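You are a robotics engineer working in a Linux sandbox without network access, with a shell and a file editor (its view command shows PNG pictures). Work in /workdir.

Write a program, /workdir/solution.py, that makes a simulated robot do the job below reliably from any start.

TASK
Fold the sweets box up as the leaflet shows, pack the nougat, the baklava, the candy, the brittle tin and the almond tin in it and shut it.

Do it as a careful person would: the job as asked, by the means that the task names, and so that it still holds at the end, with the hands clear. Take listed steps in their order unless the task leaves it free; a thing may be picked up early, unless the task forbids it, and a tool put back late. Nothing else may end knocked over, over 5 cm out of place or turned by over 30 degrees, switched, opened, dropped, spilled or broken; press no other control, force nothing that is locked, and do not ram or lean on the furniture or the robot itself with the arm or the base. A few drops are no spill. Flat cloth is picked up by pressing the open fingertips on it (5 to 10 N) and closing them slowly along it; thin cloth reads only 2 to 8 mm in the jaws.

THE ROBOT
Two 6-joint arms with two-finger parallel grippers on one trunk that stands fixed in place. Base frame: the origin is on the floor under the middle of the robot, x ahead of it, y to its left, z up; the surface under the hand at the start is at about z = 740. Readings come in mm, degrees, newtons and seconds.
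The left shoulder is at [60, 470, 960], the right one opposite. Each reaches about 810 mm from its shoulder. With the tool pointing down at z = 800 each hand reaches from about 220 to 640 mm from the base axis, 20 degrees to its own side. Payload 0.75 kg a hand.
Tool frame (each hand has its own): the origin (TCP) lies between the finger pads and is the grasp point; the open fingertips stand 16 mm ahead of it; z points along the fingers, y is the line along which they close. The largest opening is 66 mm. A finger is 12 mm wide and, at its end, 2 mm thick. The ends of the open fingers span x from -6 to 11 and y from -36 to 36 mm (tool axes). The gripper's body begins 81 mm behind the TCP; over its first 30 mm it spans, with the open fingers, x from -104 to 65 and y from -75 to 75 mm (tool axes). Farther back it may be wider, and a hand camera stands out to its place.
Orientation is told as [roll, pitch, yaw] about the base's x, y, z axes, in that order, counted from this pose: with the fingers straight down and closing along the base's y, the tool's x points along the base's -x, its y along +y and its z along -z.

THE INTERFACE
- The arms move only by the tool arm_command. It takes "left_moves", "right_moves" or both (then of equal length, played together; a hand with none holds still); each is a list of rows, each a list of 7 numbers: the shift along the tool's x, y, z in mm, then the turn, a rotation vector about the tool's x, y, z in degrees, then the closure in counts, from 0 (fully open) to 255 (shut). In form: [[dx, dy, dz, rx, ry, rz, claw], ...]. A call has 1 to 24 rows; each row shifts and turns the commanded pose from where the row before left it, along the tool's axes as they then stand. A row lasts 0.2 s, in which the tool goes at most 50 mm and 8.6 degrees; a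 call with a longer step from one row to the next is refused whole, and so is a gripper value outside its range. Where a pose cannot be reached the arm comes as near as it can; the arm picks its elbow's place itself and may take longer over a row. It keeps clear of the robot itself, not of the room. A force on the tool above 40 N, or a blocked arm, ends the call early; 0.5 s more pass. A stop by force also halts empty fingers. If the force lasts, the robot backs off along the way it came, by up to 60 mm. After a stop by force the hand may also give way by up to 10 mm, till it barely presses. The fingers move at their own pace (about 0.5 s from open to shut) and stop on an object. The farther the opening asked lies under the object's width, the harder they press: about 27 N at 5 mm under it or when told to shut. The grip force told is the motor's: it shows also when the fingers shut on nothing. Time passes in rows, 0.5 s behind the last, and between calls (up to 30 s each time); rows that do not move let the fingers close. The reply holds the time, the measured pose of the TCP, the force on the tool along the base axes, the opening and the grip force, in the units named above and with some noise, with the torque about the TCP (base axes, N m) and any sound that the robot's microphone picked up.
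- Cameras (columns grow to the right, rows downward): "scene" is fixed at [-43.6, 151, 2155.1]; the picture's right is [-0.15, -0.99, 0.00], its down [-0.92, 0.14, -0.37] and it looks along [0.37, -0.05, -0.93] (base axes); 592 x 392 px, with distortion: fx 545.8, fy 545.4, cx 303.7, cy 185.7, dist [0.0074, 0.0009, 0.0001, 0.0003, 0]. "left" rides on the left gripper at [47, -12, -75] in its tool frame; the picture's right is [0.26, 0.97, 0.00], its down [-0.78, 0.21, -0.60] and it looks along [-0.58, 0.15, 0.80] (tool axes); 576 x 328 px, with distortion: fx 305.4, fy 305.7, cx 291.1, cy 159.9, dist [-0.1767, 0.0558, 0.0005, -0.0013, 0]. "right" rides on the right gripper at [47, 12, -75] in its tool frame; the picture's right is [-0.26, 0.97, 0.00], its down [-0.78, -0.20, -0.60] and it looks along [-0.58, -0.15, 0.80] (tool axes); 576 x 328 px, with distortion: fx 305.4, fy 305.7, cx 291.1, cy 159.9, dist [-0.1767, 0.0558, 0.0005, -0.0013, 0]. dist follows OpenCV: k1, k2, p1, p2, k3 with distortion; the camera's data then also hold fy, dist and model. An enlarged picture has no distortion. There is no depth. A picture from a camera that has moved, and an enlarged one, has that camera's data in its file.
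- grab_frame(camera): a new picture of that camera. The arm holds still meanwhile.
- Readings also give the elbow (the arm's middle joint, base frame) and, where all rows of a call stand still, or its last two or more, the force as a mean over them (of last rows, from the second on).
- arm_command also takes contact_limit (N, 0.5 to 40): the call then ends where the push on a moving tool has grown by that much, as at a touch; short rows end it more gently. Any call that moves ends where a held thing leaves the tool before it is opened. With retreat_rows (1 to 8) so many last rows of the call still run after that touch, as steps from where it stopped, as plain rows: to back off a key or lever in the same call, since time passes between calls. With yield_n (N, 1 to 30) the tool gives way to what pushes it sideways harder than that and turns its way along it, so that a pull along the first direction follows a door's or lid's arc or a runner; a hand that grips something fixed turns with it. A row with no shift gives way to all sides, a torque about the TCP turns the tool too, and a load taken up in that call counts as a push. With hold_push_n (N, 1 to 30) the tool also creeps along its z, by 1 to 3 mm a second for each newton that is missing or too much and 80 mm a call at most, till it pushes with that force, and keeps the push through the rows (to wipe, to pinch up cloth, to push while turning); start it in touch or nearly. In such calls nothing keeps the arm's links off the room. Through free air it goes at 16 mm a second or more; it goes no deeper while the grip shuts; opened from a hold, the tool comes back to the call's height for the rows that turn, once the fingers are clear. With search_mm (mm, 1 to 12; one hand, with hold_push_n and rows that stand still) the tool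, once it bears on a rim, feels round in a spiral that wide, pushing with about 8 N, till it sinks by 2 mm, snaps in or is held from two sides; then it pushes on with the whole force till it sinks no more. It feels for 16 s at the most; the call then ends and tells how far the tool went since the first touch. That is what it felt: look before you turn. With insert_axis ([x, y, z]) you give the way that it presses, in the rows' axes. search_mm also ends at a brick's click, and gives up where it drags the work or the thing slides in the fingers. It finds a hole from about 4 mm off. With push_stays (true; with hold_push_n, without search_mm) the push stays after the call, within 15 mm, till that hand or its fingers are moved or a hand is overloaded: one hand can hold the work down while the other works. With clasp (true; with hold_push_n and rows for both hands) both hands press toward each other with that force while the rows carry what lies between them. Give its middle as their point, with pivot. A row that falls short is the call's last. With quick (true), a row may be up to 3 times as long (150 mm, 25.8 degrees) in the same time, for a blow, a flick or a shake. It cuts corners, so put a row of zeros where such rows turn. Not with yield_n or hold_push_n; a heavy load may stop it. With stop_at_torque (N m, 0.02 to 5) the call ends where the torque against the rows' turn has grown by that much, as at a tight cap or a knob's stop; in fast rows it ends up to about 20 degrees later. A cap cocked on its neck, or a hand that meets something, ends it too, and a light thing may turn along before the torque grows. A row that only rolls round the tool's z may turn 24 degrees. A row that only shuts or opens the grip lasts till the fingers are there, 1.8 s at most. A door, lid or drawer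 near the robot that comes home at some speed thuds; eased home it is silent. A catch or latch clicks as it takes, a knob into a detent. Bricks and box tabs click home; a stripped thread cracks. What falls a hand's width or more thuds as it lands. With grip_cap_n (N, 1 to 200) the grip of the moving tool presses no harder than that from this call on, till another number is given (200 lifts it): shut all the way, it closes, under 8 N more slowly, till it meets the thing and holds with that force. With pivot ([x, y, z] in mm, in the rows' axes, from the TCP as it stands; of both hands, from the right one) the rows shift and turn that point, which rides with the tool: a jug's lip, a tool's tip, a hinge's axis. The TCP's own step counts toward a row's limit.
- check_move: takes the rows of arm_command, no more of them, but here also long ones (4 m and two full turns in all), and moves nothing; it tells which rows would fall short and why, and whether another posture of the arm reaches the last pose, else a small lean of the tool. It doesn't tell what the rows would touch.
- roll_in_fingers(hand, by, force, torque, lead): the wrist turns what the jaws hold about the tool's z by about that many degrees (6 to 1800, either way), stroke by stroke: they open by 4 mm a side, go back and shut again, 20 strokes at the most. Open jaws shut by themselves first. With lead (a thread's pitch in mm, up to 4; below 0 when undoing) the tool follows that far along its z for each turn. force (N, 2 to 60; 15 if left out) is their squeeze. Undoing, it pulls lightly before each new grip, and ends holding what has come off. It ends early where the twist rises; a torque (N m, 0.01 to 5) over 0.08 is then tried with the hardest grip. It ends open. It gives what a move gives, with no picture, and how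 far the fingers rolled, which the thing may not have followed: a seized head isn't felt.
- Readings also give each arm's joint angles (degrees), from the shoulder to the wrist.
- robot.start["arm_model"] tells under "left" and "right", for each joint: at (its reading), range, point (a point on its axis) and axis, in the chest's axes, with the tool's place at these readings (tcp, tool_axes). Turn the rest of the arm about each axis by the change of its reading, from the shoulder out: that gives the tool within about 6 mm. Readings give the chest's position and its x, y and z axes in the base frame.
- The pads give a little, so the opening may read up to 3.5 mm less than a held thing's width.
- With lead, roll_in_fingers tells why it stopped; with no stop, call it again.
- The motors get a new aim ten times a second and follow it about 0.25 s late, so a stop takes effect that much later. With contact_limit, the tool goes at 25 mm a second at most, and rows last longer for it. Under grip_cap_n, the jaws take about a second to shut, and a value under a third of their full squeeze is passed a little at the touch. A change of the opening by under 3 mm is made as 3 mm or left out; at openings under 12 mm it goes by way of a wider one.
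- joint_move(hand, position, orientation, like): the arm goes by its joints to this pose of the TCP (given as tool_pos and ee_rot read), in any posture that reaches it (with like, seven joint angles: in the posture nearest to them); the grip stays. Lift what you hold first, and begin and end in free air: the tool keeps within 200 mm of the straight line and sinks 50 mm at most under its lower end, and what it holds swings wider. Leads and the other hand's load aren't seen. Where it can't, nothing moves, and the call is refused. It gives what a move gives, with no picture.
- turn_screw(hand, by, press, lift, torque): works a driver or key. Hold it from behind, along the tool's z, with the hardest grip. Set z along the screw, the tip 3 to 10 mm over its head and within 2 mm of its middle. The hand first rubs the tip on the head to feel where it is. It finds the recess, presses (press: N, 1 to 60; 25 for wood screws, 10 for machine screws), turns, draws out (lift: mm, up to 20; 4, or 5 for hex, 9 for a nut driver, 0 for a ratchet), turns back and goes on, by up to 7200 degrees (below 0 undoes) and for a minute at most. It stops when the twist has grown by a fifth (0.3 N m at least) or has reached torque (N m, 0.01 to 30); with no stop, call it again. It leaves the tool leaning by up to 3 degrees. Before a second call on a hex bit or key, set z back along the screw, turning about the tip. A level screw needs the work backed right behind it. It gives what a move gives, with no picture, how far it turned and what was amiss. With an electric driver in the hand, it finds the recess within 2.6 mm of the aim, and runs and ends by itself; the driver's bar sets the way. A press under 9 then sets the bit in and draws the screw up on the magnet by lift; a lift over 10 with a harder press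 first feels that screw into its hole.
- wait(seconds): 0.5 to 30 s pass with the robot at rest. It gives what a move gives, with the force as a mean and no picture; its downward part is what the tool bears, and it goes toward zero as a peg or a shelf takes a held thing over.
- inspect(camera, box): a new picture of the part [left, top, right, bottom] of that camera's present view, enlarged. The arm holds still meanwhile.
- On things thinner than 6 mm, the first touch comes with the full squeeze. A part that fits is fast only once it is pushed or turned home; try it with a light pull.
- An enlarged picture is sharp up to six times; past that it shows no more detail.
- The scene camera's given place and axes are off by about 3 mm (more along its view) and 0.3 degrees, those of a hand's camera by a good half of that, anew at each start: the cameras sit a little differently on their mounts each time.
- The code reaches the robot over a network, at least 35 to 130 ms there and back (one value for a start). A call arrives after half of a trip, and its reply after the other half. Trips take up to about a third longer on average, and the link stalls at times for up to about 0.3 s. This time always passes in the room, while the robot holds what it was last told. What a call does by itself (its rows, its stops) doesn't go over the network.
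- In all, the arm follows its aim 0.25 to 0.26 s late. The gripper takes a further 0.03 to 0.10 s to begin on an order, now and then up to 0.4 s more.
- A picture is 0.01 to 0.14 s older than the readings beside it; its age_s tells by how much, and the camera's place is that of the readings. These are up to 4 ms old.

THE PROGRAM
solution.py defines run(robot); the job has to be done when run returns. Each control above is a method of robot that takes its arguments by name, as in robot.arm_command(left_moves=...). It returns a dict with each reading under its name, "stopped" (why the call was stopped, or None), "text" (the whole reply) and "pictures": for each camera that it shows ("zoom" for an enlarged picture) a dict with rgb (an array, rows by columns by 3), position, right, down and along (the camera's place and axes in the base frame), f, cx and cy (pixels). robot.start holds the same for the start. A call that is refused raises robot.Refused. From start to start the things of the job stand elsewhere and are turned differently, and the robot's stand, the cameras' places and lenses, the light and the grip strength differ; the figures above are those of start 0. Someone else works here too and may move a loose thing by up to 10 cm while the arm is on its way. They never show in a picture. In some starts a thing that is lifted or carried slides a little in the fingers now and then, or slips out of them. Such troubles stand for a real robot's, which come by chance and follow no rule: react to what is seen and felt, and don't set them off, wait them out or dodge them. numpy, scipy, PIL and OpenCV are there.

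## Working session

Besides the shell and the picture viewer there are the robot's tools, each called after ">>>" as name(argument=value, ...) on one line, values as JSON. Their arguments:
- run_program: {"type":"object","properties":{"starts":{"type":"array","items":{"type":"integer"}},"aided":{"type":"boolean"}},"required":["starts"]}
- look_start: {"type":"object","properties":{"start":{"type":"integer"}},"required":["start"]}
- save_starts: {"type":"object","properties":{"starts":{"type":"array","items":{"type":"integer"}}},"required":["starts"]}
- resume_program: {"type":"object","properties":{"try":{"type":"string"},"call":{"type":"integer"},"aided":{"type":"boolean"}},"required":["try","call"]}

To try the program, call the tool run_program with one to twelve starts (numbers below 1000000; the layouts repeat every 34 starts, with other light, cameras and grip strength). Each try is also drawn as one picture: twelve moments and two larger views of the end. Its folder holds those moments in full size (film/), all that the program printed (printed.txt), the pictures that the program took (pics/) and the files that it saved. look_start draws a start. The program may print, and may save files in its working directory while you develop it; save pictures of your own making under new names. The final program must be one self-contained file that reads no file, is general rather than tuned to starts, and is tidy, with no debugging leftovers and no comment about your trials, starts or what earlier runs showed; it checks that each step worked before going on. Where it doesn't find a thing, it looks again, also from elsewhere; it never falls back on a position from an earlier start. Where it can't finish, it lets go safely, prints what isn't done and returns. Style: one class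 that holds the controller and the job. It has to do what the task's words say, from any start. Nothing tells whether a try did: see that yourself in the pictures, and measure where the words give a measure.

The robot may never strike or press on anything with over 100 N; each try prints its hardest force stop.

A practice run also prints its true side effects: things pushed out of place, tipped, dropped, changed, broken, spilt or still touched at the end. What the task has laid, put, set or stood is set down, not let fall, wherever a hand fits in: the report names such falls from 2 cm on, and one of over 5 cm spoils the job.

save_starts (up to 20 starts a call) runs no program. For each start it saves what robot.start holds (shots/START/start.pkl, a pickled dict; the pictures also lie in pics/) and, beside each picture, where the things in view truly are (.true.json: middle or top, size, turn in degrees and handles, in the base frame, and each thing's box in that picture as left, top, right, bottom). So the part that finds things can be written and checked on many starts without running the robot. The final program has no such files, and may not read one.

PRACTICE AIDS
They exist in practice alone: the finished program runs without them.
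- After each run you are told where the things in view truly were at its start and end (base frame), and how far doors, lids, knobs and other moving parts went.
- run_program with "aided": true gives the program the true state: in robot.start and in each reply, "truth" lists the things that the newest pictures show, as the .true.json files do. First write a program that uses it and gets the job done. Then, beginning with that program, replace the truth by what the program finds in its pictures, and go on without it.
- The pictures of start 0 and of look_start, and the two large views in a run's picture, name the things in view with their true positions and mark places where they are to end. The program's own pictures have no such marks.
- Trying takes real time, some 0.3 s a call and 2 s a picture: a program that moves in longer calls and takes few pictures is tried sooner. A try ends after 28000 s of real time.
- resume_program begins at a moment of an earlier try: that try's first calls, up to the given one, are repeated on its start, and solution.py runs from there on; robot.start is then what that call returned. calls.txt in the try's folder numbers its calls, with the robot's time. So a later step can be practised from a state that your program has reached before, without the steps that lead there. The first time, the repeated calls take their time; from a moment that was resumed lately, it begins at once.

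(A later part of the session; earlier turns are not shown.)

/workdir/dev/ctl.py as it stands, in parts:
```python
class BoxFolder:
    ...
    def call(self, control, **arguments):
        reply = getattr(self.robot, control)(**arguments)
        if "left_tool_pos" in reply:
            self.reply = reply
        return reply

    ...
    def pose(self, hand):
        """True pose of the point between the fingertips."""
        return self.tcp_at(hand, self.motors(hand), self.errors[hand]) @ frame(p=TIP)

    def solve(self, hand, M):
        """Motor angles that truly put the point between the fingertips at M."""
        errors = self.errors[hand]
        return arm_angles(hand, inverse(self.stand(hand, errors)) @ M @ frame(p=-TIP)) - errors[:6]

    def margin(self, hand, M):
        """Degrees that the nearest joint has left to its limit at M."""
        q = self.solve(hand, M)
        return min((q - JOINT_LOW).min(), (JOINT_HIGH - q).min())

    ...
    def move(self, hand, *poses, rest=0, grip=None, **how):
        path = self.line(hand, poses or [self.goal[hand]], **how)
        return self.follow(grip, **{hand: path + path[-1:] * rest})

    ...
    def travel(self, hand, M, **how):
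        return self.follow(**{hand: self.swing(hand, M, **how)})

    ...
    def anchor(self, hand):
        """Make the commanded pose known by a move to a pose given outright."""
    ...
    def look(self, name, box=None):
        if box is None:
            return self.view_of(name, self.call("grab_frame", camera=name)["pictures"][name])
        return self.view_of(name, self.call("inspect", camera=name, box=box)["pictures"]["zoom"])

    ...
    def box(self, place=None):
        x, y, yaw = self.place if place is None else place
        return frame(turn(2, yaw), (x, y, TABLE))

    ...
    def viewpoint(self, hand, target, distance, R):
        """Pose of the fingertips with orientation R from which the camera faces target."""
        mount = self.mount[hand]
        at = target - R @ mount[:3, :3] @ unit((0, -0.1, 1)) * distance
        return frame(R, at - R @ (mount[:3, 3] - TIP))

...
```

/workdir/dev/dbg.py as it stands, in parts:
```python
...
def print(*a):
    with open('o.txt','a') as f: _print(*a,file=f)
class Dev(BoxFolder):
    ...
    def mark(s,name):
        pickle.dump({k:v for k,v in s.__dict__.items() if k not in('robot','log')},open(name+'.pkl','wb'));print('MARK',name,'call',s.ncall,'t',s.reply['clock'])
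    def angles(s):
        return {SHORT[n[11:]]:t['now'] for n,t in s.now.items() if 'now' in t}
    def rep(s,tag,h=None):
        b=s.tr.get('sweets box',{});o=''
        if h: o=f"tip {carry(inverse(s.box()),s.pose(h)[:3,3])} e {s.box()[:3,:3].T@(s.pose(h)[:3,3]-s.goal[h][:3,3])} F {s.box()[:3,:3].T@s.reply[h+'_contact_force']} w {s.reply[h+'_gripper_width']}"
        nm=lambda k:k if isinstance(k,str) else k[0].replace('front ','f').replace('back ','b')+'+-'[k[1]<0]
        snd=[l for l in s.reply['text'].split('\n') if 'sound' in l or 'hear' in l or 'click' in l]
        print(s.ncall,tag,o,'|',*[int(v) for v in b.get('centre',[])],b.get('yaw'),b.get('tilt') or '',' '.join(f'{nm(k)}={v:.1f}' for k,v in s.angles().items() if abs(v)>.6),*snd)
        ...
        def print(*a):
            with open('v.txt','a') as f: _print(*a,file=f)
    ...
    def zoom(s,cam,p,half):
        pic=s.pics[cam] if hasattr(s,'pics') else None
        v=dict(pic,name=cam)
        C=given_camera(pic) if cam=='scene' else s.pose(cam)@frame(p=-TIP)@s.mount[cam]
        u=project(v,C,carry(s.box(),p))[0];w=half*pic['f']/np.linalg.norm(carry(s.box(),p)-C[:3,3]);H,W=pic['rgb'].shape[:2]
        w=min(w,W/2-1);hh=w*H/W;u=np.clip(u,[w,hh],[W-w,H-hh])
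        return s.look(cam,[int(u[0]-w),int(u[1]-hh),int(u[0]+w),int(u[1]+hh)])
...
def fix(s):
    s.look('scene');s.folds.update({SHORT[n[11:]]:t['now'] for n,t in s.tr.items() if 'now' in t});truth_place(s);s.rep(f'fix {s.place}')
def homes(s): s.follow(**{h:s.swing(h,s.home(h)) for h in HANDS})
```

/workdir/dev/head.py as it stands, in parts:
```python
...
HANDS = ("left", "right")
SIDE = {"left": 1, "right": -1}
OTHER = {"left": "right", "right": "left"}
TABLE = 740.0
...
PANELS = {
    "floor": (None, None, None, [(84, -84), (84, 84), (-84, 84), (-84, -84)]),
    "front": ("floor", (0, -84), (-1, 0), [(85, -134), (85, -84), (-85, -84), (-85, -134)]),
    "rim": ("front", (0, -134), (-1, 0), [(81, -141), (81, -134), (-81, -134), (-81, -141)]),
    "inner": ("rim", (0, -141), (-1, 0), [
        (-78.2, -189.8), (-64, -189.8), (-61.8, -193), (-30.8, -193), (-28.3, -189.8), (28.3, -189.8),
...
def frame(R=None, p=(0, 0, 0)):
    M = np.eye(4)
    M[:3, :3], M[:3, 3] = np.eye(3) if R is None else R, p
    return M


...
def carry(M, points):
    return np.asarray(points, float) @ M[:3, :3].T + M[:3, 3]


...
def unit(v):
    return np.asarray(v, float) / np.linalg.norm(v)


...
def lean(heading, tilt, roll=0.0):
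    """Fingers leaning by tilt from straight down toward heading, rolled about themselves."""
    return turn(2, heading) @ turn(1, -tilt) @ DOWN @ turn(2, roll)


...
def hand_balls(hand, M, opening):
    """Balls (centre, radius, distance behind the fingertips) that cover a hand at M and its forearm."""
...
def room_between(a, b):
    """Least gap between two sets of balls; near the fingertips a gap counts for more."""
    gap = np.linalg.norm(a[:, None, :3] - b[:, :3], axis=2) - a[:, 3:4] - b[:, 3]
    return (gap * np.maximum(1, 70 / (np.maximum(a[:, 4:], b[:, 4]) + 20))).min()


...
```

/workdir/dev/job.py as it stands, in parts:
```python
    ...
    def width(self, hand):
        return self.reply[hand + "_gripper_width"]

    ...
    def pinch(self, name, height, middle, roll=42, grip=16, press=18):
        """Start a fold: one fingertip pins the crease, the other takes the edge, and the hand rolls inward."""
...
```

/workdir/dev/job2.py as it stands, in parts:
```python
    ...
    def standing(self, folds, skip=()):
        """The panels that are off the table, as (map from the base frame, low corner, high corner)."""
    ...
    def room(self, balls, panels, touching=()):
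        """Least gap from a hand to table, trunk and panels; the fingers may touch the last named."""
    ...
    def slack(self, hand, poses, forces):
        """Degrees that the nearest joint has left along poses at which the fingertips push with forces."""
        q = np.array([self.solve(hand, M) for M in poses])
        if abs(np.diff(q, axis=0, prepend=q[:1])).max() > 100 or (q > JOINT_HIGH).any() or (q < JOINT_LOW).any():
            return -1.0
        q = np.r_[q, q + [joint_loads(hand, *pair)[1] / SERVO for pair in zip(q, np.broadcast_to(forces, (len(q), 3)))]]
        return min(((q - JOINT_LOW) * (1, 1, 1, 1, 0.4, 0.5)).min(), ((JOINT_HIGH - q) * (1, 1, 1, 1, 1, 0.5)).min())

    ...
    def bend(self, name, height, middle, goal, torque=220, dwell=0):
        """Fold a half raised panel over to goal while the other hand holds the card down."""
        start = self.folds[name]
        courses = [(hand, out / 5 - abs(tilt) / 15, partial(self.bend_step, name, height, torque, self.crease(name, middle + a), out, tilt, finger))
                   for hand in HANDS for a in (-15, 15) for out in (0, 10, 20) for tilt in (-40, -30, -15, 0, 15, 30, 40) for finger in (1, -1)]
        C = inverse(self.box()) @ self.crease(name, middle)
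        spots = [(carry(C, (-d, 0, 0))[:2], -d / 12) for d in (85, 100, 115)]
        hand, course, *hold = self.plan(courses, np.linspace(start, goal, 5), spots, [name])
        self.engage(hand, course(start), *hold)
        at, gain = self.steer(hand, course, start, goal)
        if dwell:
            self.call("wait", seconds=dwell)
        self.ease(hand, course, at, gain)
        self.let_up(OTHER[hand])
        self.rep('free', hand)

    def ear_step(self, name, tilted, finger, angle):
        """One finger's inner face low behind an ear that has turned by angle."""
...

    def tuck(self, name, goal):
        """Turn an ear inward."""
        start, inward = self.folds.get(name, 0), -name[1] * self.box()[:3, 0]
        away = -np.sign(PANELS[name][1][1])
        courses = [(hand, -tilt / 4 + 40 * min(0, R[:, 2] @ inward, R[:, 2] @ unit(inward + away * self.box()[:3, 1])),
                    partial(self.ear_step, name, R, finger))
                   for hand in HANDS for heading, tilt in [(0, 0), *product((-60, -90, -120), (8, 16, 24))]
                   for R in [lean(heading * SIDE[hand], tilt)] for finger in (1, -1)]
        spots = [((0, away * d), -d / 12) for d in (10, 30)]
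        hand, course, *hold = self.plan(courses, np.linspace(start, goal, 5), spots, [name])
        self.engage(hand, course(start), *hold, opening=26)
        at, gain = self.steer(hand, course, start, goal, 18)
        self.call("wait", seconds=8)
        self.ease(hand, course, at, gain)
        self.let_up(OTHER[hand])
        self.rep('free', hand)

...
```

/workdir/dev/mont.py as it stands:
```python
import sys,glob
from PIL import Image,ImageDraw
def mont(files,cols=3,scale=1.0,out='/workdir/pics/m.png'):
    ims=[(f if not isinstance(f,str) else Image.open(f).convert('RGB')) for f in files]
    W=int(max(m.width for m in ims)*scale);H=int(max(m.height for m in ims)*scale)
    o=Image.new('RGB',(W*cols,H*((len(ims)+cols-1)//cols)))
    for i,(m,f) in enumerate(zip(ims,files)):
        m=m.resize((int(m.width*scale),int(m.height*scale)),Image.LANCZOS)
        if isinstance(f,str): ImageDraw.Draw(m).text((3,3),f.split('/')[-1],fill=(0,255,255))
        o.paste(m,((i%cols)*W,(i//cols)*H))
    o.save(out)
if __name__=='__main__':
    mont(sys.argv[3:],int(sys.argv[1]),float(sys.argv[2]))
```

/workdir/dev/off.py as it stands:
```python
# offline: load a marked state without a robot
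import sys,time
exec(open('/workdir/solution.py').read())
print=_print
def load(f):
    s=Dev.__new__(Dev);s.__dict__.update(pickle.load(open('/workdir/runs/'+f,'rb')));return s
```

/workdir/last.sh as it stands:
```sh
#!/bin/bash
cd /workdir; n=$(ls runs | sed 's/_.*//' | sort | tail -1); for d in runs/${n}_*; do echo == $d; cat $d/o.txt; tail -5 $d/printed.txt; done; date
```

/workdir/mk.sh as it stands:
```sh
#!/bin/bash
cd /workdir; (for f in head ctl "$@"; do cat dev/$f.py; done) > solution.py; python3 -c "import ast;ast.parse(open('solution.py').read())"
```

View /workdir/pics/m.png

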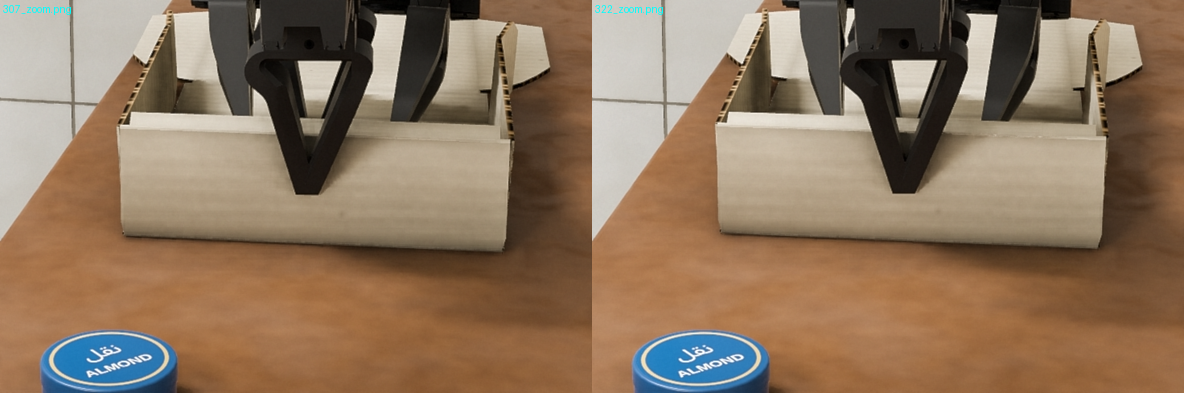

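```bash
cd /workdir && cat >> dev/dbg.py <<'EOF'
def peek(s,h,p,direction,half=None,dists=(160,200,250)):
    "look at box point p along direction (box frame)"
    best=[];panels=s.standing(s.folds);ob=hand_balls(OTHER[h],s.pose(OTHER[h]),s.width(OTHER[h]))
    for heading in range(0,360,20):
        for tilt in (0,15,30,45,60):
            for roll in range(0,360,45):
                R=lean(heading,tilt,roll);d=s.box()[:3,:3].T@R@s.mount[h][:3,2]
                for dist in dists: best.append((d@unit(direction)-dist/1500,dist,R))
    for m,dist,R in sorted(best,key=lambda o:-o[0]):
        M=s.viewpoint(h,carry(s.box(),p),dist,R)
        if s.margin(h,M)>8 and M[2,3]>TABLE+30:
            b=hand_balls(h,M,66)
            if min(room_between(b,ob),s.room(b,panels))>18: break
    print('peek',round(m+dist/1500,2),dist)
    s.travel(h,M,opening=66,floor=TABLE+130)
    return s.zoom(h,p,half) if half else s.look(h)
EOF
cat > dev/e1.py <<'EOF'
STATE='036_start11/end.pkl'
def exp(s):
    s.ncall=279
    s.anchor('left')
    s.place=np.array([394,-53,3.3]);s.folds.update(s.angles())
    s.move('left',frame(p=(0,40,60))@s.goal['left'])
    peek(s,'left',(-46,-76,3),(0,-1,-.8),45)
    s.look('left')
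    s.rep('x','right')
EOF
./mk.sh job job2 dbg e1
```

```text
(no output)
```

>>> resume_program(try="036_start11", call=279, aided=true)

```text
start 11: the program ran to its end; ended at 405 s after 5 calls; force stops 0; side effects: gift box front is still touched; gift box inner is still touched; picture: runs/038_start11/film.png
truly, at the start (base frame, mm): sweets box middle [406.0, 5.0, 741.0], turned 2.0 degrees; nougat middle [379.0, 410.0, 750.0], turned -50.0 degrees; sweets box inside top [406.0, 7.0, 743.0], turned 2.0 degrees; baklava middle [578.0, 377.0, 750.0], turned 137.0 degrees; candy middle [650.0, 348.0, 750.0], turned -89.0 degrees; brittle tin middle [679.0, -324.0, 750.0], turned 46.0 degrees; almond tin middle [353.0, -310.0, 750.0], turned 44.0 degrees; sweets box left front ear middle [301.0, -109.0, 741.0], turned to -0.0 degrees (shut 90.0, open 0.0); sweets box front wall middle [410.0, -104.0, 741.0], turned to -0.0 degrees (shut 90.0, open 0.0); sweets box left side middle [297.0, 1.0, 741.0], turned to 0.0 degrees (shut 90.0, open 0.0); sweets box wall top middle [411.0, -132.0, 741.0], turned to -0.0 degrees (shut 90.0, open 0.0); sweets box inner wall middle [412.0, -160.0, 741.0], turned to -0.0 degrees (shut 90.0, open 0.0); sweets box right front ear middle [519.0, -101.0, 741.0], turned to -0.0 degrees (shut 90.0, open 0.0); sweets box left back ear middle [293.0, 110.0, 741.0], turned to 0.0 degrees (shut 90.0, open 0.0); sweets box right side middle [515.0, 9.0, 741.0], turned to 0.0 degrees (shut 90.0, open 0.0); sweets box back wall middle [402.0, 114.0, 741.0], turned to -0.0 degrees (shut 90.0, open 0.0)
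truly, at the end (base frame, mm): sweets box middle [393.0, -53.0, 742.0], turned 4.0 degrees; nougat middle [379.0, 410.0, 750.0], turned -50.0 degrees; sweets box inside top [393.0, -51.0, 743.0], turned 4.0 degrees; baklava middle [578.0, 377.0, 750.0], turned 137.0 degrees; candy middle [650.0, 348.0, 750.0], turned -89.0 degrees; brittle tin middle [679.0, -324.0, 750.0], turned 46.0 degrees; almond tin middle [353.0, -310.0, 750.0], turned 44.0 degrees; sweets box inner wall middle [398.0, -131.0, 769.0], turned to 110.2 degrees (shut 90.0, open 0.0); sweets box front wall middle [399.0, -137.0, 767.0], turned to 90.0 degrees (shut 90.0, open 0.0); sweets box wall top middle [398.0, -134.0, 793.0], turned to 69.8 degrees (shut 90.0, open 0.0); sweets box left side middle [309.0, -58.0, 767.0], turned to 88.3 degrees (shut 90.0, open 0.0); sweets box right front ear middle [454.0, -131.0, 767.0], turned to 89.6 degrees (shut 90.0, open 0.0); sweets box left front ear middle [343.0, -137.0, 767.0], turned to 89.6 degrees (shut 90.0, open 0.0); sweets box left back ear middle [299.0, 50.0, 767.0], turned to -6.0 degrees (shut 90.0, open 0.0); sweets box right side middle [478.0, -48.0, 767.0], turned to 88.3 degrees (shut 90.0, open 0.0); sweets box back wall middle [387.0, 56.0, 742.0], turned to -0.5 degrees (shut 90.0, open 0.0)
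truly, parts that move: sweets box left front ear turns from 90 (shut) to 0 (open) degrees: -0 at the start, -0 to 89.6 on the way, 89.6 at the end; sweets box front wall turns from 90 (shut) to 0 (open) degrees: -0 at the start, -0 to 90 on the way, 90 at the end; sweets box left side turns from 90 (shut) to 0 (open) degrees: 0 at the start, 0 to 88.3 on the way, 88.3 at the end; sweets box wall top turns from 90 (shut) to 0 (open) degrees: -0 at the start, -0 to 69.8 on the way, 69.8 at the end; sweets box inner wall turns from 90 (shut) to 0 (open) degrees: -0 at the start, -0 to 110.2 on the way, 110.2 at the end; sweets box right front ear turns from 90 (shut) to 0 (open) degrees: -0 at the start, -0 to 89.6 on the way, 89.6 at the end; sweets box left back ear turns from 90 (shut) to 0 (open) degrees: 0 at the start, -6 to 0 on the way, -6 at the end; sweets box right side turns from 90 (shut) to 0 (open) degrees: 0 at the start, 0 to 88.4 on the way, 88.3 at the end
```

```bash
cd /workdir && ./last.sh | sed 's/bear[+-]=[-0-9.]*//g' | cut -c1-260; python3 dev/mont.py 2 1.3 runs/038_start11/pics/*.png
```

```text
== runs/038_start11
peek 0.98 200
284 x tip [ -1.6 -82.7  23. ] e [ -5.8   2.4 -16.8] F [-0.1  0.4  4.1] w 8.4 | 393 -53 742 4.0  inner=110.2 front=90.0 rim=69.8 side-=88.3 fear+=89.6 fear-=89.6  side+=88.3
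MARK end call 284 t 404.6
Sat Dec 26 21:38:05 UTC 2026
```

View /workdir/pics/m.png

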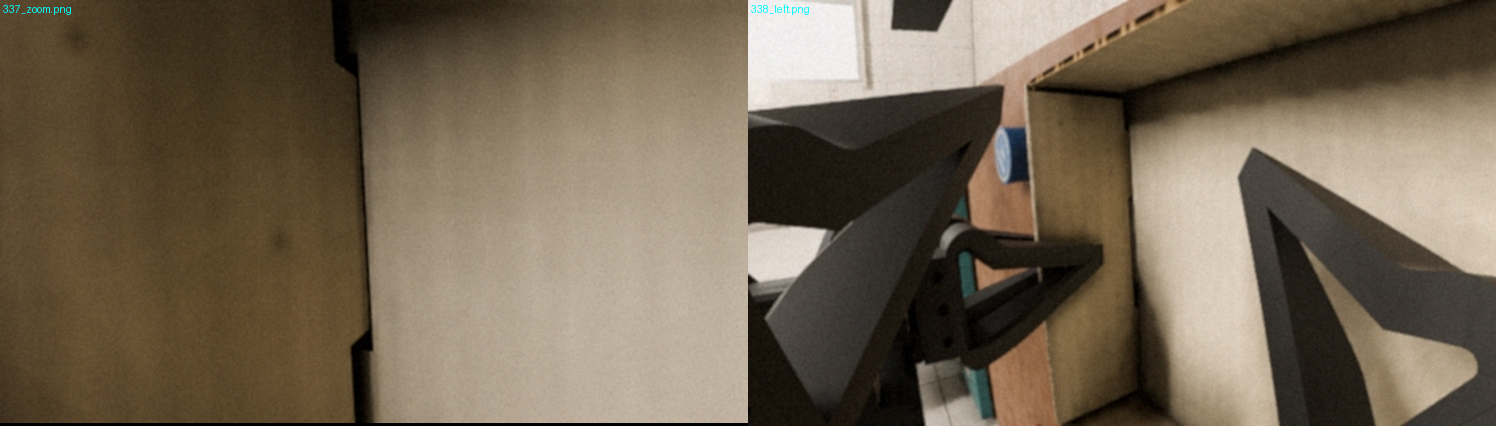

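```bash
cd /workdir && cat > dev/e1.py <<'EOF'
STATE='036_start11/end.pkl'
def exp(s):
    s.ncall=275
    for g in (5,7,9,11,14,18):
        s.call('arm_command',right_moves=[[0,0,0,0,0,0,255]]*8,grip_cap_n=g)
        s.rep(f'cap {g} g {s.reply["right_finger_force"]} L {s.reply["left_contact_force"][2]}','right')
    for g in (8,5,3,1):
        s.call('arm_command',right_moves=[[0,0,0,0,0,0,255]]*8,grip_cap_n=g)
        s.rep(f'cap {g} g {s.reply["right_finger_force"]} L {s.reply["left_contact_force"][2]}','right')
    s.call('arm_command',right_moves=[[0,0,0,0,0,0,130]]*3)
    s.rep('open','right')
    s.call('arm_command',left_moves=[[0,0,-8,0,0,0,255]]*7)
    s.rep('off','left')
EOF
./mk.sh job job2 dbg e1
```

```text
(no output)
```

>>> resume_program(try="036_start11", call=275, aided=true)

```text
start 11: the program ran to its end; ended at 416 s after 12 calls; force stops 0; side effects: gift box roll is still touched; gift box inner is still touched; picture: runs/039_start11/film.png
truly, at the start (base frame, mm): sweets box middle [406.0, 5.0, 741.0], turned 2.0 degrees; nougat middle [379.0, 410.0, 750.0], turned -50.0 degrees; sweets box inside top [406.0, 7.0, 743.0], turned 2.0 degrees; baklava middle [578.0, 377.0, 750.0], turned 137.0 degrees; candy middle [650.0, 348.0, 750.0], turned -89.0 degrees; brittle tin middle [679.0, -324.0, 750.0], turned 46.0 degrees; almond tin middle [353.0, -310.0, 750.0], turned 44.0 degrees; sweets box left front ear middle [301.0, -109.0, 741.0], turned to -0.0 degrees (shut 90.0, open 0.0); sweets box front wall middle [410.0, -104.0, 741.0], turned to -0.0 degrees (shut 90.0, open 0.0); sweets box left side middle [297.0, 1.0, 741.0], turned to 0.0 degrees (shut 90.0, open 0.0); sweets box wall top middle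 [411.0, -132.0, 741.0], turned to -0.0 degrees (shut 90.0, open 0.0); sweets box inner wall middle [412.0, -160.0, 741.0], turned to -0.0 degrees (shut 90.0, open 0.0); sweets box right front ear middle [519.0, -101.0, 741.0], turned to -0.0 degrees (shut 90.0, open 0.0); sweets box left back ear middle [293.0, 110.0, 741.0], turned to 0.0 degrees (shut 90.0, open 0.0); sweets box right side middle [515.0, 9.0, 741.0], turned to 0.0 degrees (shut 90.0, open 0.0); sweets box back wall middle [402.0, 114.0, 741.0], turned to -0.0 degrees (shut 90.0, open 0.0)
truly, at the end (base frame, mm): sweets box middle [389.0, -43.0, 742.0], turned -9.0 degrees; nougat middle [379.0, 410.0, 750.0], turned -50.0 degrees; sweets box inside top [389.0, -41.0, 743.0], turned -9.0 degrees; baklava middle [578.0, 377.0, 750.0], turned 137.0 degrees; candy middle [650.0, 348.0, 750.0], turned -89.0 degrees; brittle tin middle [679.0, -324.0, 750.0], turned 46.0 degrees; almond tin middle [353.0, -310.0, 750.0], turned 44.0 degrees; sweets box front wall middle [375.0, -125.0, 767.0], turned to 90.5 degrees (shut 90.0, open 0.0); sweets box inner wall middle [377.0, -116.0, 769.0], turned to 104.4 degrees (shut 90.0, open 0.0); sweets box wall top middle [376.0, -122.0, 793.0], turned to 69.3 degrees (shut 90.0, open 0.0); sweets box left side middle [305.0, -29.0, 767.0], turned to 88.3 degrees (shut 90.0, open 0.0); sweets box right side middle [473.0, -56.0, 767.0], turned to 88.3 degrees (shut 90.0, open 0.0); sweets box left back ear middle [320.0, 79.0, 766.0], turned to -6.0 degrees (shut 90.0, open 0.0); sweets box back wall middle [407.0, 65.0, 742.0], turned to 0.0 degrees (shut 90.0, open 0.0); sweets box right back ear middle [496.0, 49.0, 766.0], turned to -12.3 degrees (shut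 90.0, open 0.0); sweets box left lid wing middle [327.0, 187.0, 742.0], turned to 0.1 degrees (shut 90.0, open 0.0)
truly, parts that move: sweets box left front ear turns from 90 (shut) to 0 (open) degrees: -0 at the start, -0 to -0 on the way, -0 at the end; sweets box front wall turns from 90 (shut) to 0 (open) degrees: -0 at the start, -0 to 90.6 on the way, 90.5 at the end; sweets box left side turns from 90 (shut) to 0 (open) degrees: 0 at the start, 0 to 88.4 on the way, 88.3 at the end; sweets box wall top turns from 90 (shut) to 0 (open) degrees: -0 at the start, -0 to 71.3 on the way, 69.3 at the end; sweets box inner wall turns from 90 (shut) to 0 (open) degrees: -0 at the start, -0 to 122.5 on the way, 104.4 at the end; sweets box right front ear turns from 90 (shut) to 0 (open) degrees: -0 at the start, -0 to -0 on the way, -0 at the end; sweets box left back ear turns from 90 (shut) to 0 (open) degrees: 0 at the start, -6 to 0 on the way, -6 at the end; sweets box right side turns from 90 (shut) to 0 (open) degrees: 0 at the start, 0 to 88.4 on the way, 88.3 at the end
```

```bash
cd /workdir && ./last.sh | sed 's/bear[+-]=[-0-9.]*//g' | cut -c1-260
```

```text
== runs/039_start11
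276 cap 5 g 6.0 L 29.5 tip [ -0.9 -80.5  22.9] e [ -1.4  -1.7 -16.9] F [ 1.9 -0.5  2.7] w 12.6 | 398 -59 742 3.0  inner=102.6 front=89.8 rim=70.8 side-=88.4 side+=88.4  
277 cap 7 g 4.9 L 30.9 tip [ -1.  -80.4  22.9] e [ -1.5  -1.6 -16.9] F [ 2.  -1.4  2.7] w 12.6 | 398 -59 741 3.0  inner=102.6 front=89.8 rim=70.8 side-=88.4 side+=88.4  
278 cap 9 g 9.0 L 29.4 tip [ -0.9 -80.5  22.9] e [ -1.4  -1.8 -16.9] F [2.7 0.3 3.1] w 12.2 | 398 -59 741 3.0  inner=102.6 front=89.7 rim=70.8 side-=88.4 side+=88.4  
279 cap 11 g 9.5 L 30.2 tip [ -0.9 -80.5  22.9] e [ -1.4  -1.8 -16.9] F [ 1.9 -0.8  2.5] w 12.2 | 398 -58 741 3.0  inner=102.7 front=89.7 rim=70.8 side-=88.4 side+=88.4  
280 cap 14 g 12.8 L 29.6 tip [ -1.  -80.5  22.9] e [ -1.5  -1.7 -16.9] F [ 0.3 -1.9  2. ] w 12.0 | 398 -58 741 3.0  inner=102.9 front=89.7 rim=70.8 side-=88.4 side+=88.4  
281 cap 18 g 15.4 L 29.2 tip [ -1.  -80.5  22.9] e [ -1.5  -1.7 -16.9] F [ 0.9 -2.1  3.2] w 11.8 | 398 -58 741 3.0  inner=103.3 front=89.7 rim=70.7 side-=88.4 side+=88.4  
282 cap 8 g 7.4 L 29.8 tip [ -1.  -80.5  22.9] e [ -1.5  -1.7 -16.9] F [ 0.7 -1.7  2.6] w 12.0 | 398 -58 741 3.0  inner=103.4 front=89.6 rim=70.7 side-=88.4 side+=88.4  
283 cap 5 g 7.6 L 30.0 tip [ -1.2 -80.5  22.9] e [ -1.7  -1.8 -16.9] F [ 0.7 -1.4  2.9] w 12.0 | 398 -58 741 3.0  inner=103.5 front=89.6 rim=70.7 side-=88.3 side+=88.4  
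284 cap 3 g 4.1 L 29.9 tip [ -1.2 -80.5  22.9] e [ -1.7  -1.8 -16.9] F [ 0.9 -2.6  2.6] w 12.2 | 398 -58 741 3.0  inner=103.5 front=89.5 rim=70.7 side-=88.3 side+=88.4  
285 cap 1 g 3.5 L 29.8 tip [ -1.2 -80.4  22.9] e [ -1.7  -1.7 -16.9] F [ 0.2 -1.6  2.3] w 12.2 | 398 -58 741 3.0  inner=103.4 front=89.5 rim=70.7 side-=88.3 side+=88.4  
286 open tip [ -2.5 -79.4  22.8] e [ -3.   -0.6 -17. ] F [ 0.5 -1.6  0.7] w 32.1 | 398 -58 741 3.0  inner=102.7 front=89.5 rim=71.3 side-=88.3 side+=88.3  
287 off tip [-88.9 -42.5  56.9] e [ 11.6  11.2 -48.5] F [ 4.8 -7.8 11.3] w 0.0 | 389 -43 742 -9.0  front=90.5 inner=104.4 rim=69.3 side-=88.3 side+=88.3  
MARK end call 287 t 415.5
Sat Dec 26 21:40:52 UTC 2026
```

```bash
cd /workdir && cat > dev/e1.py <<'EOF'
STATE='036_start11/end.pkl'
def exp(s):
    log=pickle.load(open('/workdir/runs/036_start11/log.pkl','rb'))
    s.ncall=270
    s.call('arm_command',right_moves=[[0,0,0,0,0,0,255]]*5,grip_cap_n=12)
    s.rep('shut','right')
    s.call('arm_command',right_moves=[[0,0,0,0,0,0,255]]*5,grip_cap_n=5)
    s.rep('shut','right')
    for c,k,*_ in log[8:13]:
        s.call(c,**k);s.rep(f'press w {s.width("right")} g {s.reply["right_finger_force"]}','left')
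    for g in (3,1,8,14):
        s.call('arm_command',right_moves=[[0,0,0,0,0,0,255]]*8,grip_cap_n=g)
        s.rep(f'cap {g} g {s.reply["right_finger_force"]} L {s.reply["left_contact_force"][2]}','right')
    s.call('arm_command',right_moves=[[0,0,0,0,0,0,130]]*3)
    s.rep('open','right')
    for c,k,*_ in log[16:17]:
        s.call(c,**k);s.rep(f'off','left')
EOF
./mk.sh job job2 dbg e1; python3 -c "
import pickle
for i,l in enumerate(pickle.load(open('runs/036_start11/log.pkl','rb'))): print(i,l[0],list(l[1]),l[2].get('clock'))"; sed -n 263,281p runs/036_start11/calls.txt
```

```text
0 arm_command ['left_moves'] 373.3
1 arm_command ['right_moves'] 375.0
2 arm_command ['left_moves'] 377.8
3 joint_move ['hand', 'position', 'orientation', 'like'] 378.6
4 arm_command ['left_moves'] 382.2
5 arm_command ['left_moves'] 383.0
6 arm_command ['left_moves'] 383.8
7 arm_command ['left_moves'] 384.7
8 arm_command ['left_moves'] 385.7
9 arm_command ['left_moves'] 386.7
10 arm_command ['left_moves'] 387.7
11 arm_command ['left_moves'] 388.7
12 arm_command ['left_moves'] 389.9
13 inspect ['camera', 'box'] None
14 arm_command ['right_moves'] 392.0
15 wait ['seconds'] 394.6
16 arm_command ['left_moves'] 397.8
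17 arm_command ['right_moves'] 399.2
263 373.3 s arm_command
264 375.0 s arm_command
265 377.8 s arm_command
266 378.6 s joint_move
267 382.2 s arm_command
268 383.0 s arm_command
269 383.8 s arm_command
270 384.7 s arm_command
271 385.7 s arm_command
272 386.7 s arm_command
273 387.7 s arm_command
274 388.7 s arm_command
275 389.9 s arm_command
276 390.0 s inspect
277 392.0 s arm_command
278 394.6 s wait
279 397.8 s arm_command
280 399.2 s arm_command
```

>>> resume_program(try="036_start11", call=270, aided=true)

```text
start 11: the program ran to its end; ended at 407 s after 13 calls; force stops 0; side effects: none; picture: runs/040_start11/film.png
truly, at the start (base frame, mm): sweets box middle [406.0, 5.0, 741.0], turned 2.0 degrees; nougat middle [379.0, 410.0, 750.0], turned -50.0 degrees; sweets box inside top [406.0, 7.0, 743.0], turned 2.0 degrees; baklava middle [578.0, 377.0, 750.0], turned 137.0 degrees; candy middle [650.0, 348.0, 750.0], turned -89.0 degrees; brittle tin middle [679.0, -324.0, 750.0], turned 46.0 degrees; almond tin middle [353.0, -310.0, 750.0], turned 44.0 degrees; sweets box left front ear middle [301.0, -109.0, 741.0], turned to -0.0 degrees (shut 90.0, open 0.0); sweets box front wall middle [410.0, -104.0, 741.0], turned to -0.0 degrees (shut 90.0, open 0.0); sweets box left side middle [297.0, 1.0, 741.0], turned to 0.0 degrees (shut 90.0, open 0.0); sweets box wall top middle [411.0, -132.0, 741.0], turned to -0.0 degrees (shut 90.0, open 0.0); sweets box inner wall middle [412.0, -160.0, 741.0], turned to -0.0 degrees (shut 90.0, open 0.0); sweets box right front ear middle [519.0, -101.0, 741.0], turned to -0.0 degrees (shut 90.0, open 0.0); sweets box left back ear middle [293.0, 110.0, 741.0], turned to 0.0 degrees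 (shut 90.0, open 0.0); sweets box right side middle [515.0, 9.0, 741.0], turned to 0.0 degrees (shut 90.0, open 0.0); sweets box back wall middle [402.0, 114.0, 741.0], turned to -0.0 degrees (shut 90.0, open 0.0)
truly, at the end (base frame, mm): sweets box middle [399.0, -60.0, 742.0], turned 5.0 degrees; nougat middle [379.0, 410.0, 750.0], turned -50.0 degrees; sweets box inside top [399.0, -59.0, 743.0], turned 5.0 degrees; baklava middle [578.0, 377.0, 750.0], turned 137.0 degrees; candy middle [650.0, 348.0, 750.0], turned -89.0 degrees; brittle tin middle [679.0, -324.0, 750.0], turned 46.0 degrees; almond tin middle [353.0, -310.0, 750.0], turned 44.0 degrees; sweets box inner wall middle [406.0, -137.0, 768.0], turned to 96.9 degrees (shut 90.0, open 0.0); sweets box front wall middle [406.0, -144.0, 767.0], turned to 89.5 degrees (shut 90.0, open 0.0); sweets box wall top middle [406.0, -141.0, 792.0], turned to 82.2 degrees (shut 90.0, open 0.0); sweets box left side middle [315.0, -68.0, 767.0], turned to 89.0 degrees (shut 90.0, open 0.0); sweets box right side middle [483.0, -53.0, 767.0], turned to 89.0 degrees (shut 90.0, open 0.0); sweets box left back ear middle [302.0, 40.0, 766.0], turned to -6.0 degrees (shut 90.0, open 0.0); sweets box back wall middle [389.0, 49.0, 742.0], turned to -0.0 degrees (shut 90.0, open 0.0); sweets box right back ear middle [480.0, 55.0, 766.0], turned to -12.3 degrees (shut 90.0, open 0.0); sweets box left lid wing middle [282.0, 147.0, 742.0], turned to 0.0 degrees (shut 90.0, open 0.0)
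truly, parts that move: sweets box left front ear turns from 90 (shut) to 0 (open) degrees: -0 at the start, -0 to -0 on the way, -0 at the end; sweets box front wall turns from 90 (shut) to 0 (open) degrees: -0 at the start, -0 to 90.6 on the way, 89.5 at the end; sweets box left side turns from 90 (shut) to 0 (open) degrees: 0 at the start, 0 to 89 on the way, 89 at the end; sweets box wall top turns from 90 (shut) to 0 (open) degrees: -0 at the start, -0 to 83.7 on the way, 82.2 at the end; sweets box inner wall turns from 90 (shut) to 0 (open) degrees: -0 at the start, -0 to 122.5 on the way, 96.9 at the end; sweets box right front ear turns from 90 (shut) to 0 (open) degrees: -0 at the start, -0 to -0 on the way, -0 at the end; sweets box left back ear turns from 90 (shut) to 0 (open) degrees: 0 at the start, -6 to 0 on the way, -6 at the end; sweets box right side turns from 90 (shut) to 0 (open) degrees: 0 at the start, 0 to 89 on the way, 89 at the end
```

```bash
cd /workdir && ./last.sh | sed 's/bear[+-]=[-0-9.]*//g' | cut -c1-260
```

```text
== runs/040_start11
271 shut tip [ -2.2 -79.8  23.2] e [ -2.7  -1.1 -16.7] F [ 1.7 -0.5  2.3] w 9.4 | 396 -57 742 4.0  inner=121.3 front=90.5 rim=55.9 side-=87.8 side+=87.8  
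272 shut tip [ -2.5 -79.8  23. ] e [ -3.   -1.1 -16.8] F [ 1.2 -0.8  2.7] w 9.4 | 396 -57 742 4.0  inner=120.5 front=90.5 rim=57.1 side-=87.8 side+=87.9  
273 press w 9.2 g 6.7 tip [-65.1 -78.7  58.1] e [ 35.4 -25.  -47.3] F [-1.2  4.5  6.3] w 0.0 | 396 -57 742 4.0  inner=120.1 front=90.5 rim=57.8 side-=87.9 side+=87.9  back=-0.8 
274 press w 9.2 g 5.6 tip [-65.1 -78.7  57.8] e [ 35.4 -25.  -47.6] F [ 0.9 -2.1 10. ] w 0.0 | 396 -57 742 4.0  inner=119.9 front=90.5 rim=58.6 side-=87.9 side+=87.9  back=-0.7 
275 press w 8.8 g 4.9 tip [-65.3 -78.2  57.3] e [ 35.2 -24.5 -48.2] F [ 1.5 -4.5 15.5] w 0.0 | 396 -57 742 4.0  inner=119.3 front=90.5 rim=59.9 side-=87.9 side+=87.9  
276 press w 8.8 g 4.6 tip [-65.4 -77.9  56.9] e [ 35.  -24.2 -48.5] F [ 1.  -4.3 21.4] w 0.0 | 396 -57 741 4.0  inner=116.4 front=90.5 rim=63.2 side-=88.1 side+=88.1  
277 press w 9.0 g 5.7 tip [-65.4 -77.4  56.2] e [ 35.  -23.7 -49.2] F [ 2.1 -3.9 24.6] w 0.0 | 396 -57 742 4.0  inner=109.4 front=90.5 rim=70.7 side-=88.4 side+=88.4  
278 cap 3 g 4.0 L 26.9 tip [ -2.8 -80.   22.5] e [ -3.3  -1.2 -17.4] F [ 0.1 -0.4  0. ] w 9.2 | 396 -57 741 4.0  inner=100.6 front=90.5 rim=79.8 side-=88.8 side+=88.8   heard: click, click
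279 cap 1 g 3.6 L 27.8 tip [ -2.9 -80.   22.4] e [ -3.4  -1.2 -17.5] F [-0.  -0.2  0.1] w 9.2 | 396 -57 741 4.0  inner=99.3 front=90.5 rim=81.1 side-=88.9 side+=88.9  
280 cap 8 g 6.6 L 27.6 tip [ -3.  -80.   22.3] e [ -3.5  -1.2 -17.6] F [-0.6  0.1 -0.3] w 9.2 | 396 -57 741 4.0  inner=98.7 front=90.5 rim=81.8 side-=88.9 side+=88.9  
281 cap 14 g 12.2 L 28.5 tip [ -3.1 -79.9  22.3] e [ -3.6  -1.1 -17.6] F [-0.  -0.3  0. ] w 8.8 | 396 -57 741 4.0  inner=98.4 front=90.5 rim=82.1 side-=88.9 side+=88.9  
282 open tip [ -3.7 -80.3  22.1] e [ -4.2  -1.5 -17.7] F [-0.6 -1.1 -0.4] w 31.9 | 396 -57 742 4.0  inner=96.8 front=90.5 rim=83.7 side-=89.0 side+=89.0  
283 off tip [-101.7  -54.   102.1] e [-1.3 -0.3 -3.4] F [ 1.1 -4.9 -2.3] w 0.0 | 399 -60 742 5.0  inner=96.9 front=89.5 rim=82.2 side-=89.0 side+=89.0  
MARK end call 283 t 406.8
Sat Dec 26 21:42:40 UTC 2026
```

```bash
cd /workdir && cat > /tmp/a.py <<'EOF'
exec(open('/workdir/dev/off.py').read())
s=load('030_start11/sides.pkl')
print(s.place,s.folds)
for name in (('front ear',-1),('front ear',1),('back ear',-1),('back ear',1)):
  for goal in (145,154):
    start=s.folds.get(name,0);marks=np.linspace(start,goal,5);family={name}
    others=s.standing(s.folds,family);out=[]
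    own=[s.standing({**s.folds,name:u},set(PANELS)-family) for u in marks]
    for hand in HANDS:
        for heading,tilt in [(0,0),*product((-60,-90,-120),(8,16,24))]:
            for finger in (1,-1):
                R=lean(heading*SIDE[hand],tilt);steps=[s.ear_step(name,R,finger,u) for u in marks]
                sl=s.slack(hand,[t.pose for t in steps],[1.5*t.force for t in steps])
                if sl>-1:
                    rooms=[s.room(hand_balls(hand,t.pose,t.opening),others,o) for t,o in zip(steps,own)]
                    out.append((round(min(2*sl,*rooms),1),hand,heading,tilt,finger,round(sl,1),np.round(rooms),np.round([s.solve(hand,t.pose)[5] for t in steps])))
    print(name,goal)
    for o in sorted(out,key=lambda o:-o[0])[:3]: print('  ',*o)
EOF
python3 /tmp/a.py
```

```text
[397.5 -73.9   3.6] {('wing', -1): 0.0, 'flap': 0.0, 'lid': -0.0, 'inner': -0.0, ('back ear', -1): 0.1, ('front ear', -1): -6.1, ('wing', 1): 0.4, 'rim': -0.0, 'back': -0.0, ('side', -1): 84.0, 'front': 0.0, ('side', 1): 0.2, ('front ear', 1): -12.4}
('front ear', -1) 145
   10.8 right -120 24 -1 11.6 [35. 33. 34. 34. 11.] [ 83.  55.  29.   1. -32.]
   9.3 right -120 16 -1 10.4 [34. 33. 34. 32.  9.] [ 98.  67.  39.  11. -19.]
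   8.2 right -120 8 -1 10.2 [35. 32. 31. 30.  8.] [115.  81.  51.  23.  -6.]
('front ear', -1) 154
   2.7 right -120 16 -1 10.4 [34. 33. 34. 32.  3.] [ 98.  65.  36.   6. -27.]
   2.5 right -120 24 -1 11.6 [35. 33. 34. 34.  2.] [ 83.  53.  26.  -5. -41.]
   1.7 right -120 8 -1 10.2 [35. 32. 31. 30.  2.] [115.  79.  48.  18. -13.]
('front ear', 1) 145
('front ear', 1) 154
('back ear', -1) 145
   14.2 right -120 24 1 14.6 [14. 24. 29. 26. 16.] [-46. -16.  14.  42.  68.]
   13.4 right -120 16 1 14.2 [21. 27. 28. 27. 13.] [-34.  -5.  23.  51.  79.]
   13.3 left -120 24 1 13.5 [35. 33. 34. 34. 13.] [106.  78.  53.  26.  -4.]
('back ear', -1) 154
   9.2 right -120 24 1 14.1 [14. 25. 29. 26.  9.] [-46. -14.  18.  47.  75.]
   6.7 right -120 16 1 14.2 [21. 28. 28. 26.  7.] [-34.  -3.  27.  56.  87.]
   4.1 left -120 16 1 12.3 [35. 33. 34. 33.  4.] [120.  88.  58.  29.  -2.]
('back ear', 1) 145
   10.1 left -60 24 1 5.0 [42. 42. 35. 32. 35.] [-48.  36.  34.  34.  32.]
   7.6 right -60 24 1 3.8 [40. 39. 27. 25. 34.] [130.  38.  40.  41.  42.]
   5.3 right -60 24 -1 2.7 [40. 39. 27. 25. 34.] [ -50. -141. -140. -139. -138.]
('back ear', 1) 154
   7.8 left -60 24 1 3.9 [42. 42. 33. 34. 35.] [-48.  36.  34.  34.  32.]
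   7.6 right -60 24 1 3.8 [40. 39. 26. 27. 34.] [130.  38.  40.  41.  41.]
   5.3 right -60 24 -1 2.7 [40. 39. 26. 27. 34.] [ -50. -141. -139. -139. -138.]
```

```bash
cd /workdir && python3 - <<'EOF'
t=open('dev/job2.py').read()
t=t.replace('def tuck(self, name, goal):','def tuck(self, name, goal, dwell=8):').replace('self.call("wait", seconds=8)','self.call("wait", seconds=dwell)\n        self.rep("dwelt", hand)')
open('dev/job2.py','w').write(t)
EOF
cat > dev/e1.py <<'EOF'
STATE='030_start11/sides.pkl'
def exp(s):
    s.folds['side',1]=86.9
    fix(s)
    for k,d in ((-1,10),(1,28)):
        s.tuck(('front ear',k),146,d)
        homes(s);fix(s)
    s.mark('ears')
    assert min(s.folds['front ear',k] for k in(1,-1))>60
    s.pinch('inner',49,0)
    homes(s);fix(s);s.mark('b')
EOF
./mk.sh job job2 dbg e1
```

```text
(no output)
```

>>> resume_program(try="030_start11", call=143, aided=true)

```text
start 11: the program ran to its end; ended at 353 s after 71 calls; force stops 0; side effects: none; picture: runs/041_start11/film.png
truly, at the start (base frame, mm): sweets box middle [406.0, 5.0, 741.0], turned 2.0 degrees; nougat middle [379.0, 410.0, 750.0], turned -50.0 degrees; sweets box inside top [406.0, 7.0, 743.0], turned 2.0 degrees; baklava middle [578.0, 377.0, 750.0], turned 137.0 degrees; candy middle [650.0, 348.0, 750.0], turned -89.0 degrees; brittle tin middle [679.0, -324.0, 750.0], turned 46.0 degrees; almond tin middle [353.0, -310.0, 750.0], turned 44.0 degrees; sweets box left front ear middle [301.0, -109.0, 741.0], turned to -0.0 degrees (shut 90.0, open 0.0); sweets box front wall middle [410.0, -104.0, 741.0], turned to -0.0 degrees (shut 90.0, open 0.0); sweets box left side middle [297.0, 1.0, 741.0], turned to 0.0 degrees (shut 90.0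, open 0.0); sweets box wall top middle [411.0, -132.0, 741.0], turned to -0.0 degrees (shut 90.0, open 0.0); sweets box inner wall middle [412.0, -160.0, 741.0], turned to -0.0 degrees (shut 90.0, open 0.0); sweets box right front ear middle [519.0, -101.0, 741.0], turned to -0.0 degrees (shut 90.0, open 0.0); sweets box left back ear middle [293.0, 110.0, 741.0], turned to 0.0 degrees (shut 90.0, open 0.0); sweets box right side middle [515.0, 9.0, 741.0], turned to 0.0 degrees (shut 90.0, open 0.0); sweets box back wall middle [402.0, 114.0, 741.0], turned to -0.0 degrees (shut 90.0, open 0.0)
truly, at the end (base frame, mm): sweets box middle [397.0, -70.0, 742.0], turned 3.0 degrees; nougat middle [379.0, 410.0, 750.0], turned -50.0 degrees; sweets box inside top [397.0, -69.0, 743.0], turned 3.0 degrees; baklava middle [578.0, 377.0, 750.0], turned 137.0 degrees; candy middle [650.0, 348.0, 750.0], turned -89.0 degrees; brittle tin middle [679.0, -324.0, 750.0], turned 46.0 degrees; almond tin middle [353.0, -310.0, 750.0], turned 44.0 degrees; sweets box inner wall middle [406.0, -235.0, 747.0], turned to 14.2 degrees (shut 90.0, open 0.0); sweets box lid flap middle [381.0, 242.0, 742.0], turned to 0.0 degrees (shut 90.0, open 0.0); sweets box left front ear middle [342.0, -155.0, 771.0], turned to 88.1 degrees (shut 90.0, open 0.0); sweets box wall top middle [404.0, -208.0, 742.0], turned to -0.3 degrees (shut 90.0, open 0.0); sweets box front wall middle [403.0, -179.0, 742.0], turned to -0.0 degrees (shut 90.0, open 0.0); sweets box right front ear middle [459.0, -153.0, 769.0], turned to 80.9 degrees (shut 90.0, open 0.0); sweets box lid middle [386.0, 143.0, 741.0], turned to 0.0 degrees (shut 90.0, open 0.0); sweets box left lid wing middle [287.0, 141.0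, 742.0], turned to 0.0 degrees (shut 90.0, open 0.0); sweets box left side middle [309.0, -75.0, 766.0], turned to 80.9 degrees (shut 90.0, open 0.0)
truly, parts that move: sweets box left front ear turns from 90 (shut) to 0 (open) degrees: -0 at the start, -6.1 to 148.2 on the way, 88.1 at the end; sweets box front wall turns from 90 (shut) to 0 (open) degrees: -0 at the start, -0.2 to 0.1 on the way, -0 at the end; sweets box left side turns from 90 (shut) to 0 (open) degrees: 0 at the start, 0 to 84.9 on the way, 80.9 at the end; sweets box wall top turns from 90 (shut) to 0 (open) degrees: -0 at the start, -0.6 to 3.7 on the way, -0.3 at the end; sweets box inner wall turns from 90 (shut) to 0 (open) degrees: -0 at the start, -0.2 to 39.5 on the way, 14.2 at the end; sweets box right front ear turns from 90 (shut) to 0 (open) degrees: -0 at the start, -12.4 to 148.8 on the way, 80.9 at the end; sweets box left back ear turns from 90 (shut) to 0 (open) degrees: 0 at the start, -6.1 to 0 on the way, -6 at the end; sweets box right side turns from 90 (shut) to 0 (open) degrees: 0 at the start, 0 to 88.3 on the way, 84.6 at the end
```

```bash
cd /workdir && ./last.sh | sed 's/bear[+-]=[-0-9.]*//g' | cut -c1-260
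```

```text
== runs/041_start11
144 fix [397.5 -73.9   3.6]  | 397 -74 741 4.0  fear-=-6.1 fear+=-12.4 side-=84.0
plan [('front ear', -1)] 2.4 [ 2.4 -4. ] right [ 0.   0.3 -1. ] [18.  -0.4] [ 0.  30.   5.6] [ 0.  -0.6 -0.8] 66.0
152 press tip [ 1.1 28.8  6.9] e [-0.   0.1 -0.3] F [ 4.3 -5.6 17.9] w 65.7 | 397 -74 741 4.0  side+=86.9 side-=84.0   fear-=-6.1
167 got 148 off 0.9 gain 0.72 tip [-59.9 -35.1  10.3] e [-0.8 -0.1 -0.8] F [ 4.4  1.5 -0.4] w 10.5 | 395 -74 741 3.0  fear-=147.7 side-=84.9 side+=86.8  
168 dwelt tip [-61.  -34.8  10.7] e [-2.   0.1 -0.4] F [ 3.5  2.2 -0.9] w 10.7 | 394 -74 741 3.0  fear-=148.2 side-=83.9 side+=86.8  
169 eased tip [-37.7 -83.   15.1] e [-1.6  0.  -1.7] F [ 2.8  1.8 -2.4] w 17.8 | 394 -74 741 3.0  fear-=88.4 side+=86.8 side-=81.0  
172 free tip [-37.7 -94.6 100.8] e [-0.8  0.2 -0.2] F [-0.2 -0.1 -2.6] w 31.7 | 394 -73 741 3.0  fear-=88.4  side+=86.8  side-=81.0
174 fix [394.  -73.2   3.3]  | 394 -73 741 3.0  fear-=88.4 fear+=-12.4 side-=81.0
plan [('front ear', 1)] 4.3 [5.1 0. ] right [ 0.  0. -1.] [9.7 0.6] [ 0.  10.   6.2] [ 0.  -0.7 -0.7] 66.0
182 press tip [0.9 9.  8. ] e [ 0.1  0.3 -0.4] F [ 0.5 -5.3 18. ] w 65.9 | 395 -74 741 3.0  side+=86.8 side-=81.0 fear-=88.4 fear+=-12.4  
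197 got 149 off 3.4 gain 0.99 tip [ 59.6 -38.6  10.5] e [ 3.  -2.   0.3] F [-4.6 -4.4  0.3] w 5.9 | 395 -74 741 3.0  fear+=148.0 side+=83.5 side-=81.0 fear-=88.3  
198 dwelt tip [ 60.3 -37.6  10.7] e [ 3.8 -1.   0.5] F [-3.  -2.7  2.1] w 6.1 | 395 -73 741 3.0  fear+=148.8 side+=83.3 side-=81.0 fear-=88.3  
199 eased tip [ 35.9 -87.9  12.4] e [-0.6 -0.5 -1.7] F [ 3.7  2.7 -1.9] w 8.0 | 395 -73 741 3.0  fear+=85.6 side+=84.6 side-=80.9 fear-=88.3 
202 free tip [ 37.5 -88.1  98.2] e [ 0.9 -0.7 -0.9] F [-0.2 -0.9 -1.7] w 21.0 | 395 -73 741 3.0  fear+=85.5 side+=84.6 side-=80.9   fear-=88.3
204 fix [395.  -73.2   3.3]  | 395 -73 741 3.0  fear-=88.3 fear+=85.5 side-=80.9
MARK ears call 204 t 338.0
pinch inner ('right', 0, 0, -1) 3.6
209 shut x -2.3 g 15.0 tip [   0.6 -165.6    1.9] e [ 0.6 -0.6  0.2] F [ 0.   0.1 17.8] w 53.8 | 395 -76 742 3.0  rim=0.7 fear+=85.5 fear-=88.2 side+=84.6 side-=80.9
210 roll 39.7 tip [   0.5 -161.7   19.3] e [ 0.5 -2.1 -0.7] F [-2.2 -2.4 19.7] w 44.3 | 395 -74 742 3.0  inner=39.5 rim=3.7 fear+=81.2 fear-=88.2 side+=84.9 side-=80.9
214 fix [396.9 -70.2   2.9]  | 397 -70 742 3.0  inner=14.2 fear-=88.1 fear+=80.9 side-=80.9
MARK b call 214 t 352.9
MARK end call 214 t 352.9
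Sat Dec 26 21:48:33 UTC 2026
```

```bash
cd /workdir && python3 - <<'EOF'
import pickle
log=pickle.load(open('runs/031_start11/log.pkl','rb'))
for i in range(106,112):
    c,k,r,*_=log[i]
    print(144+i,list(k),[x[6] for x in k.get('right_moves',[])],r['stopped'],'L',r['left_tool_pos'],r['left_contact_force'],'R',r['right_tool_pos'],r['right_contact_force'],r['right_gripper_width'],r['right_finger_force'])
print([l for l in log[107][2]['text'].split('\n') if not l.startswith(('left_','right_','chest'))])
print(log[107][2].keys())
log=pickle.load(open('runs/040_start11/log.pkl','rb'));print({k:v for k,v in log[7][2].items() if not k.startswith(('left_','right_','chest','truth','text'))})
EOF
```

```text
250 ['right_moves'] [62, 63] None L [408.0, -42.2, 766.7] [-0.3, 2.8, 20.4] R [414.2, -147.3, 799.5] [-3.1, -15.5, 22.7] 49.1 3.1Traceback (most recent call last):
  File "<stdin>", line 5, in <module>
KeyError: 'left_tool_pos'
```

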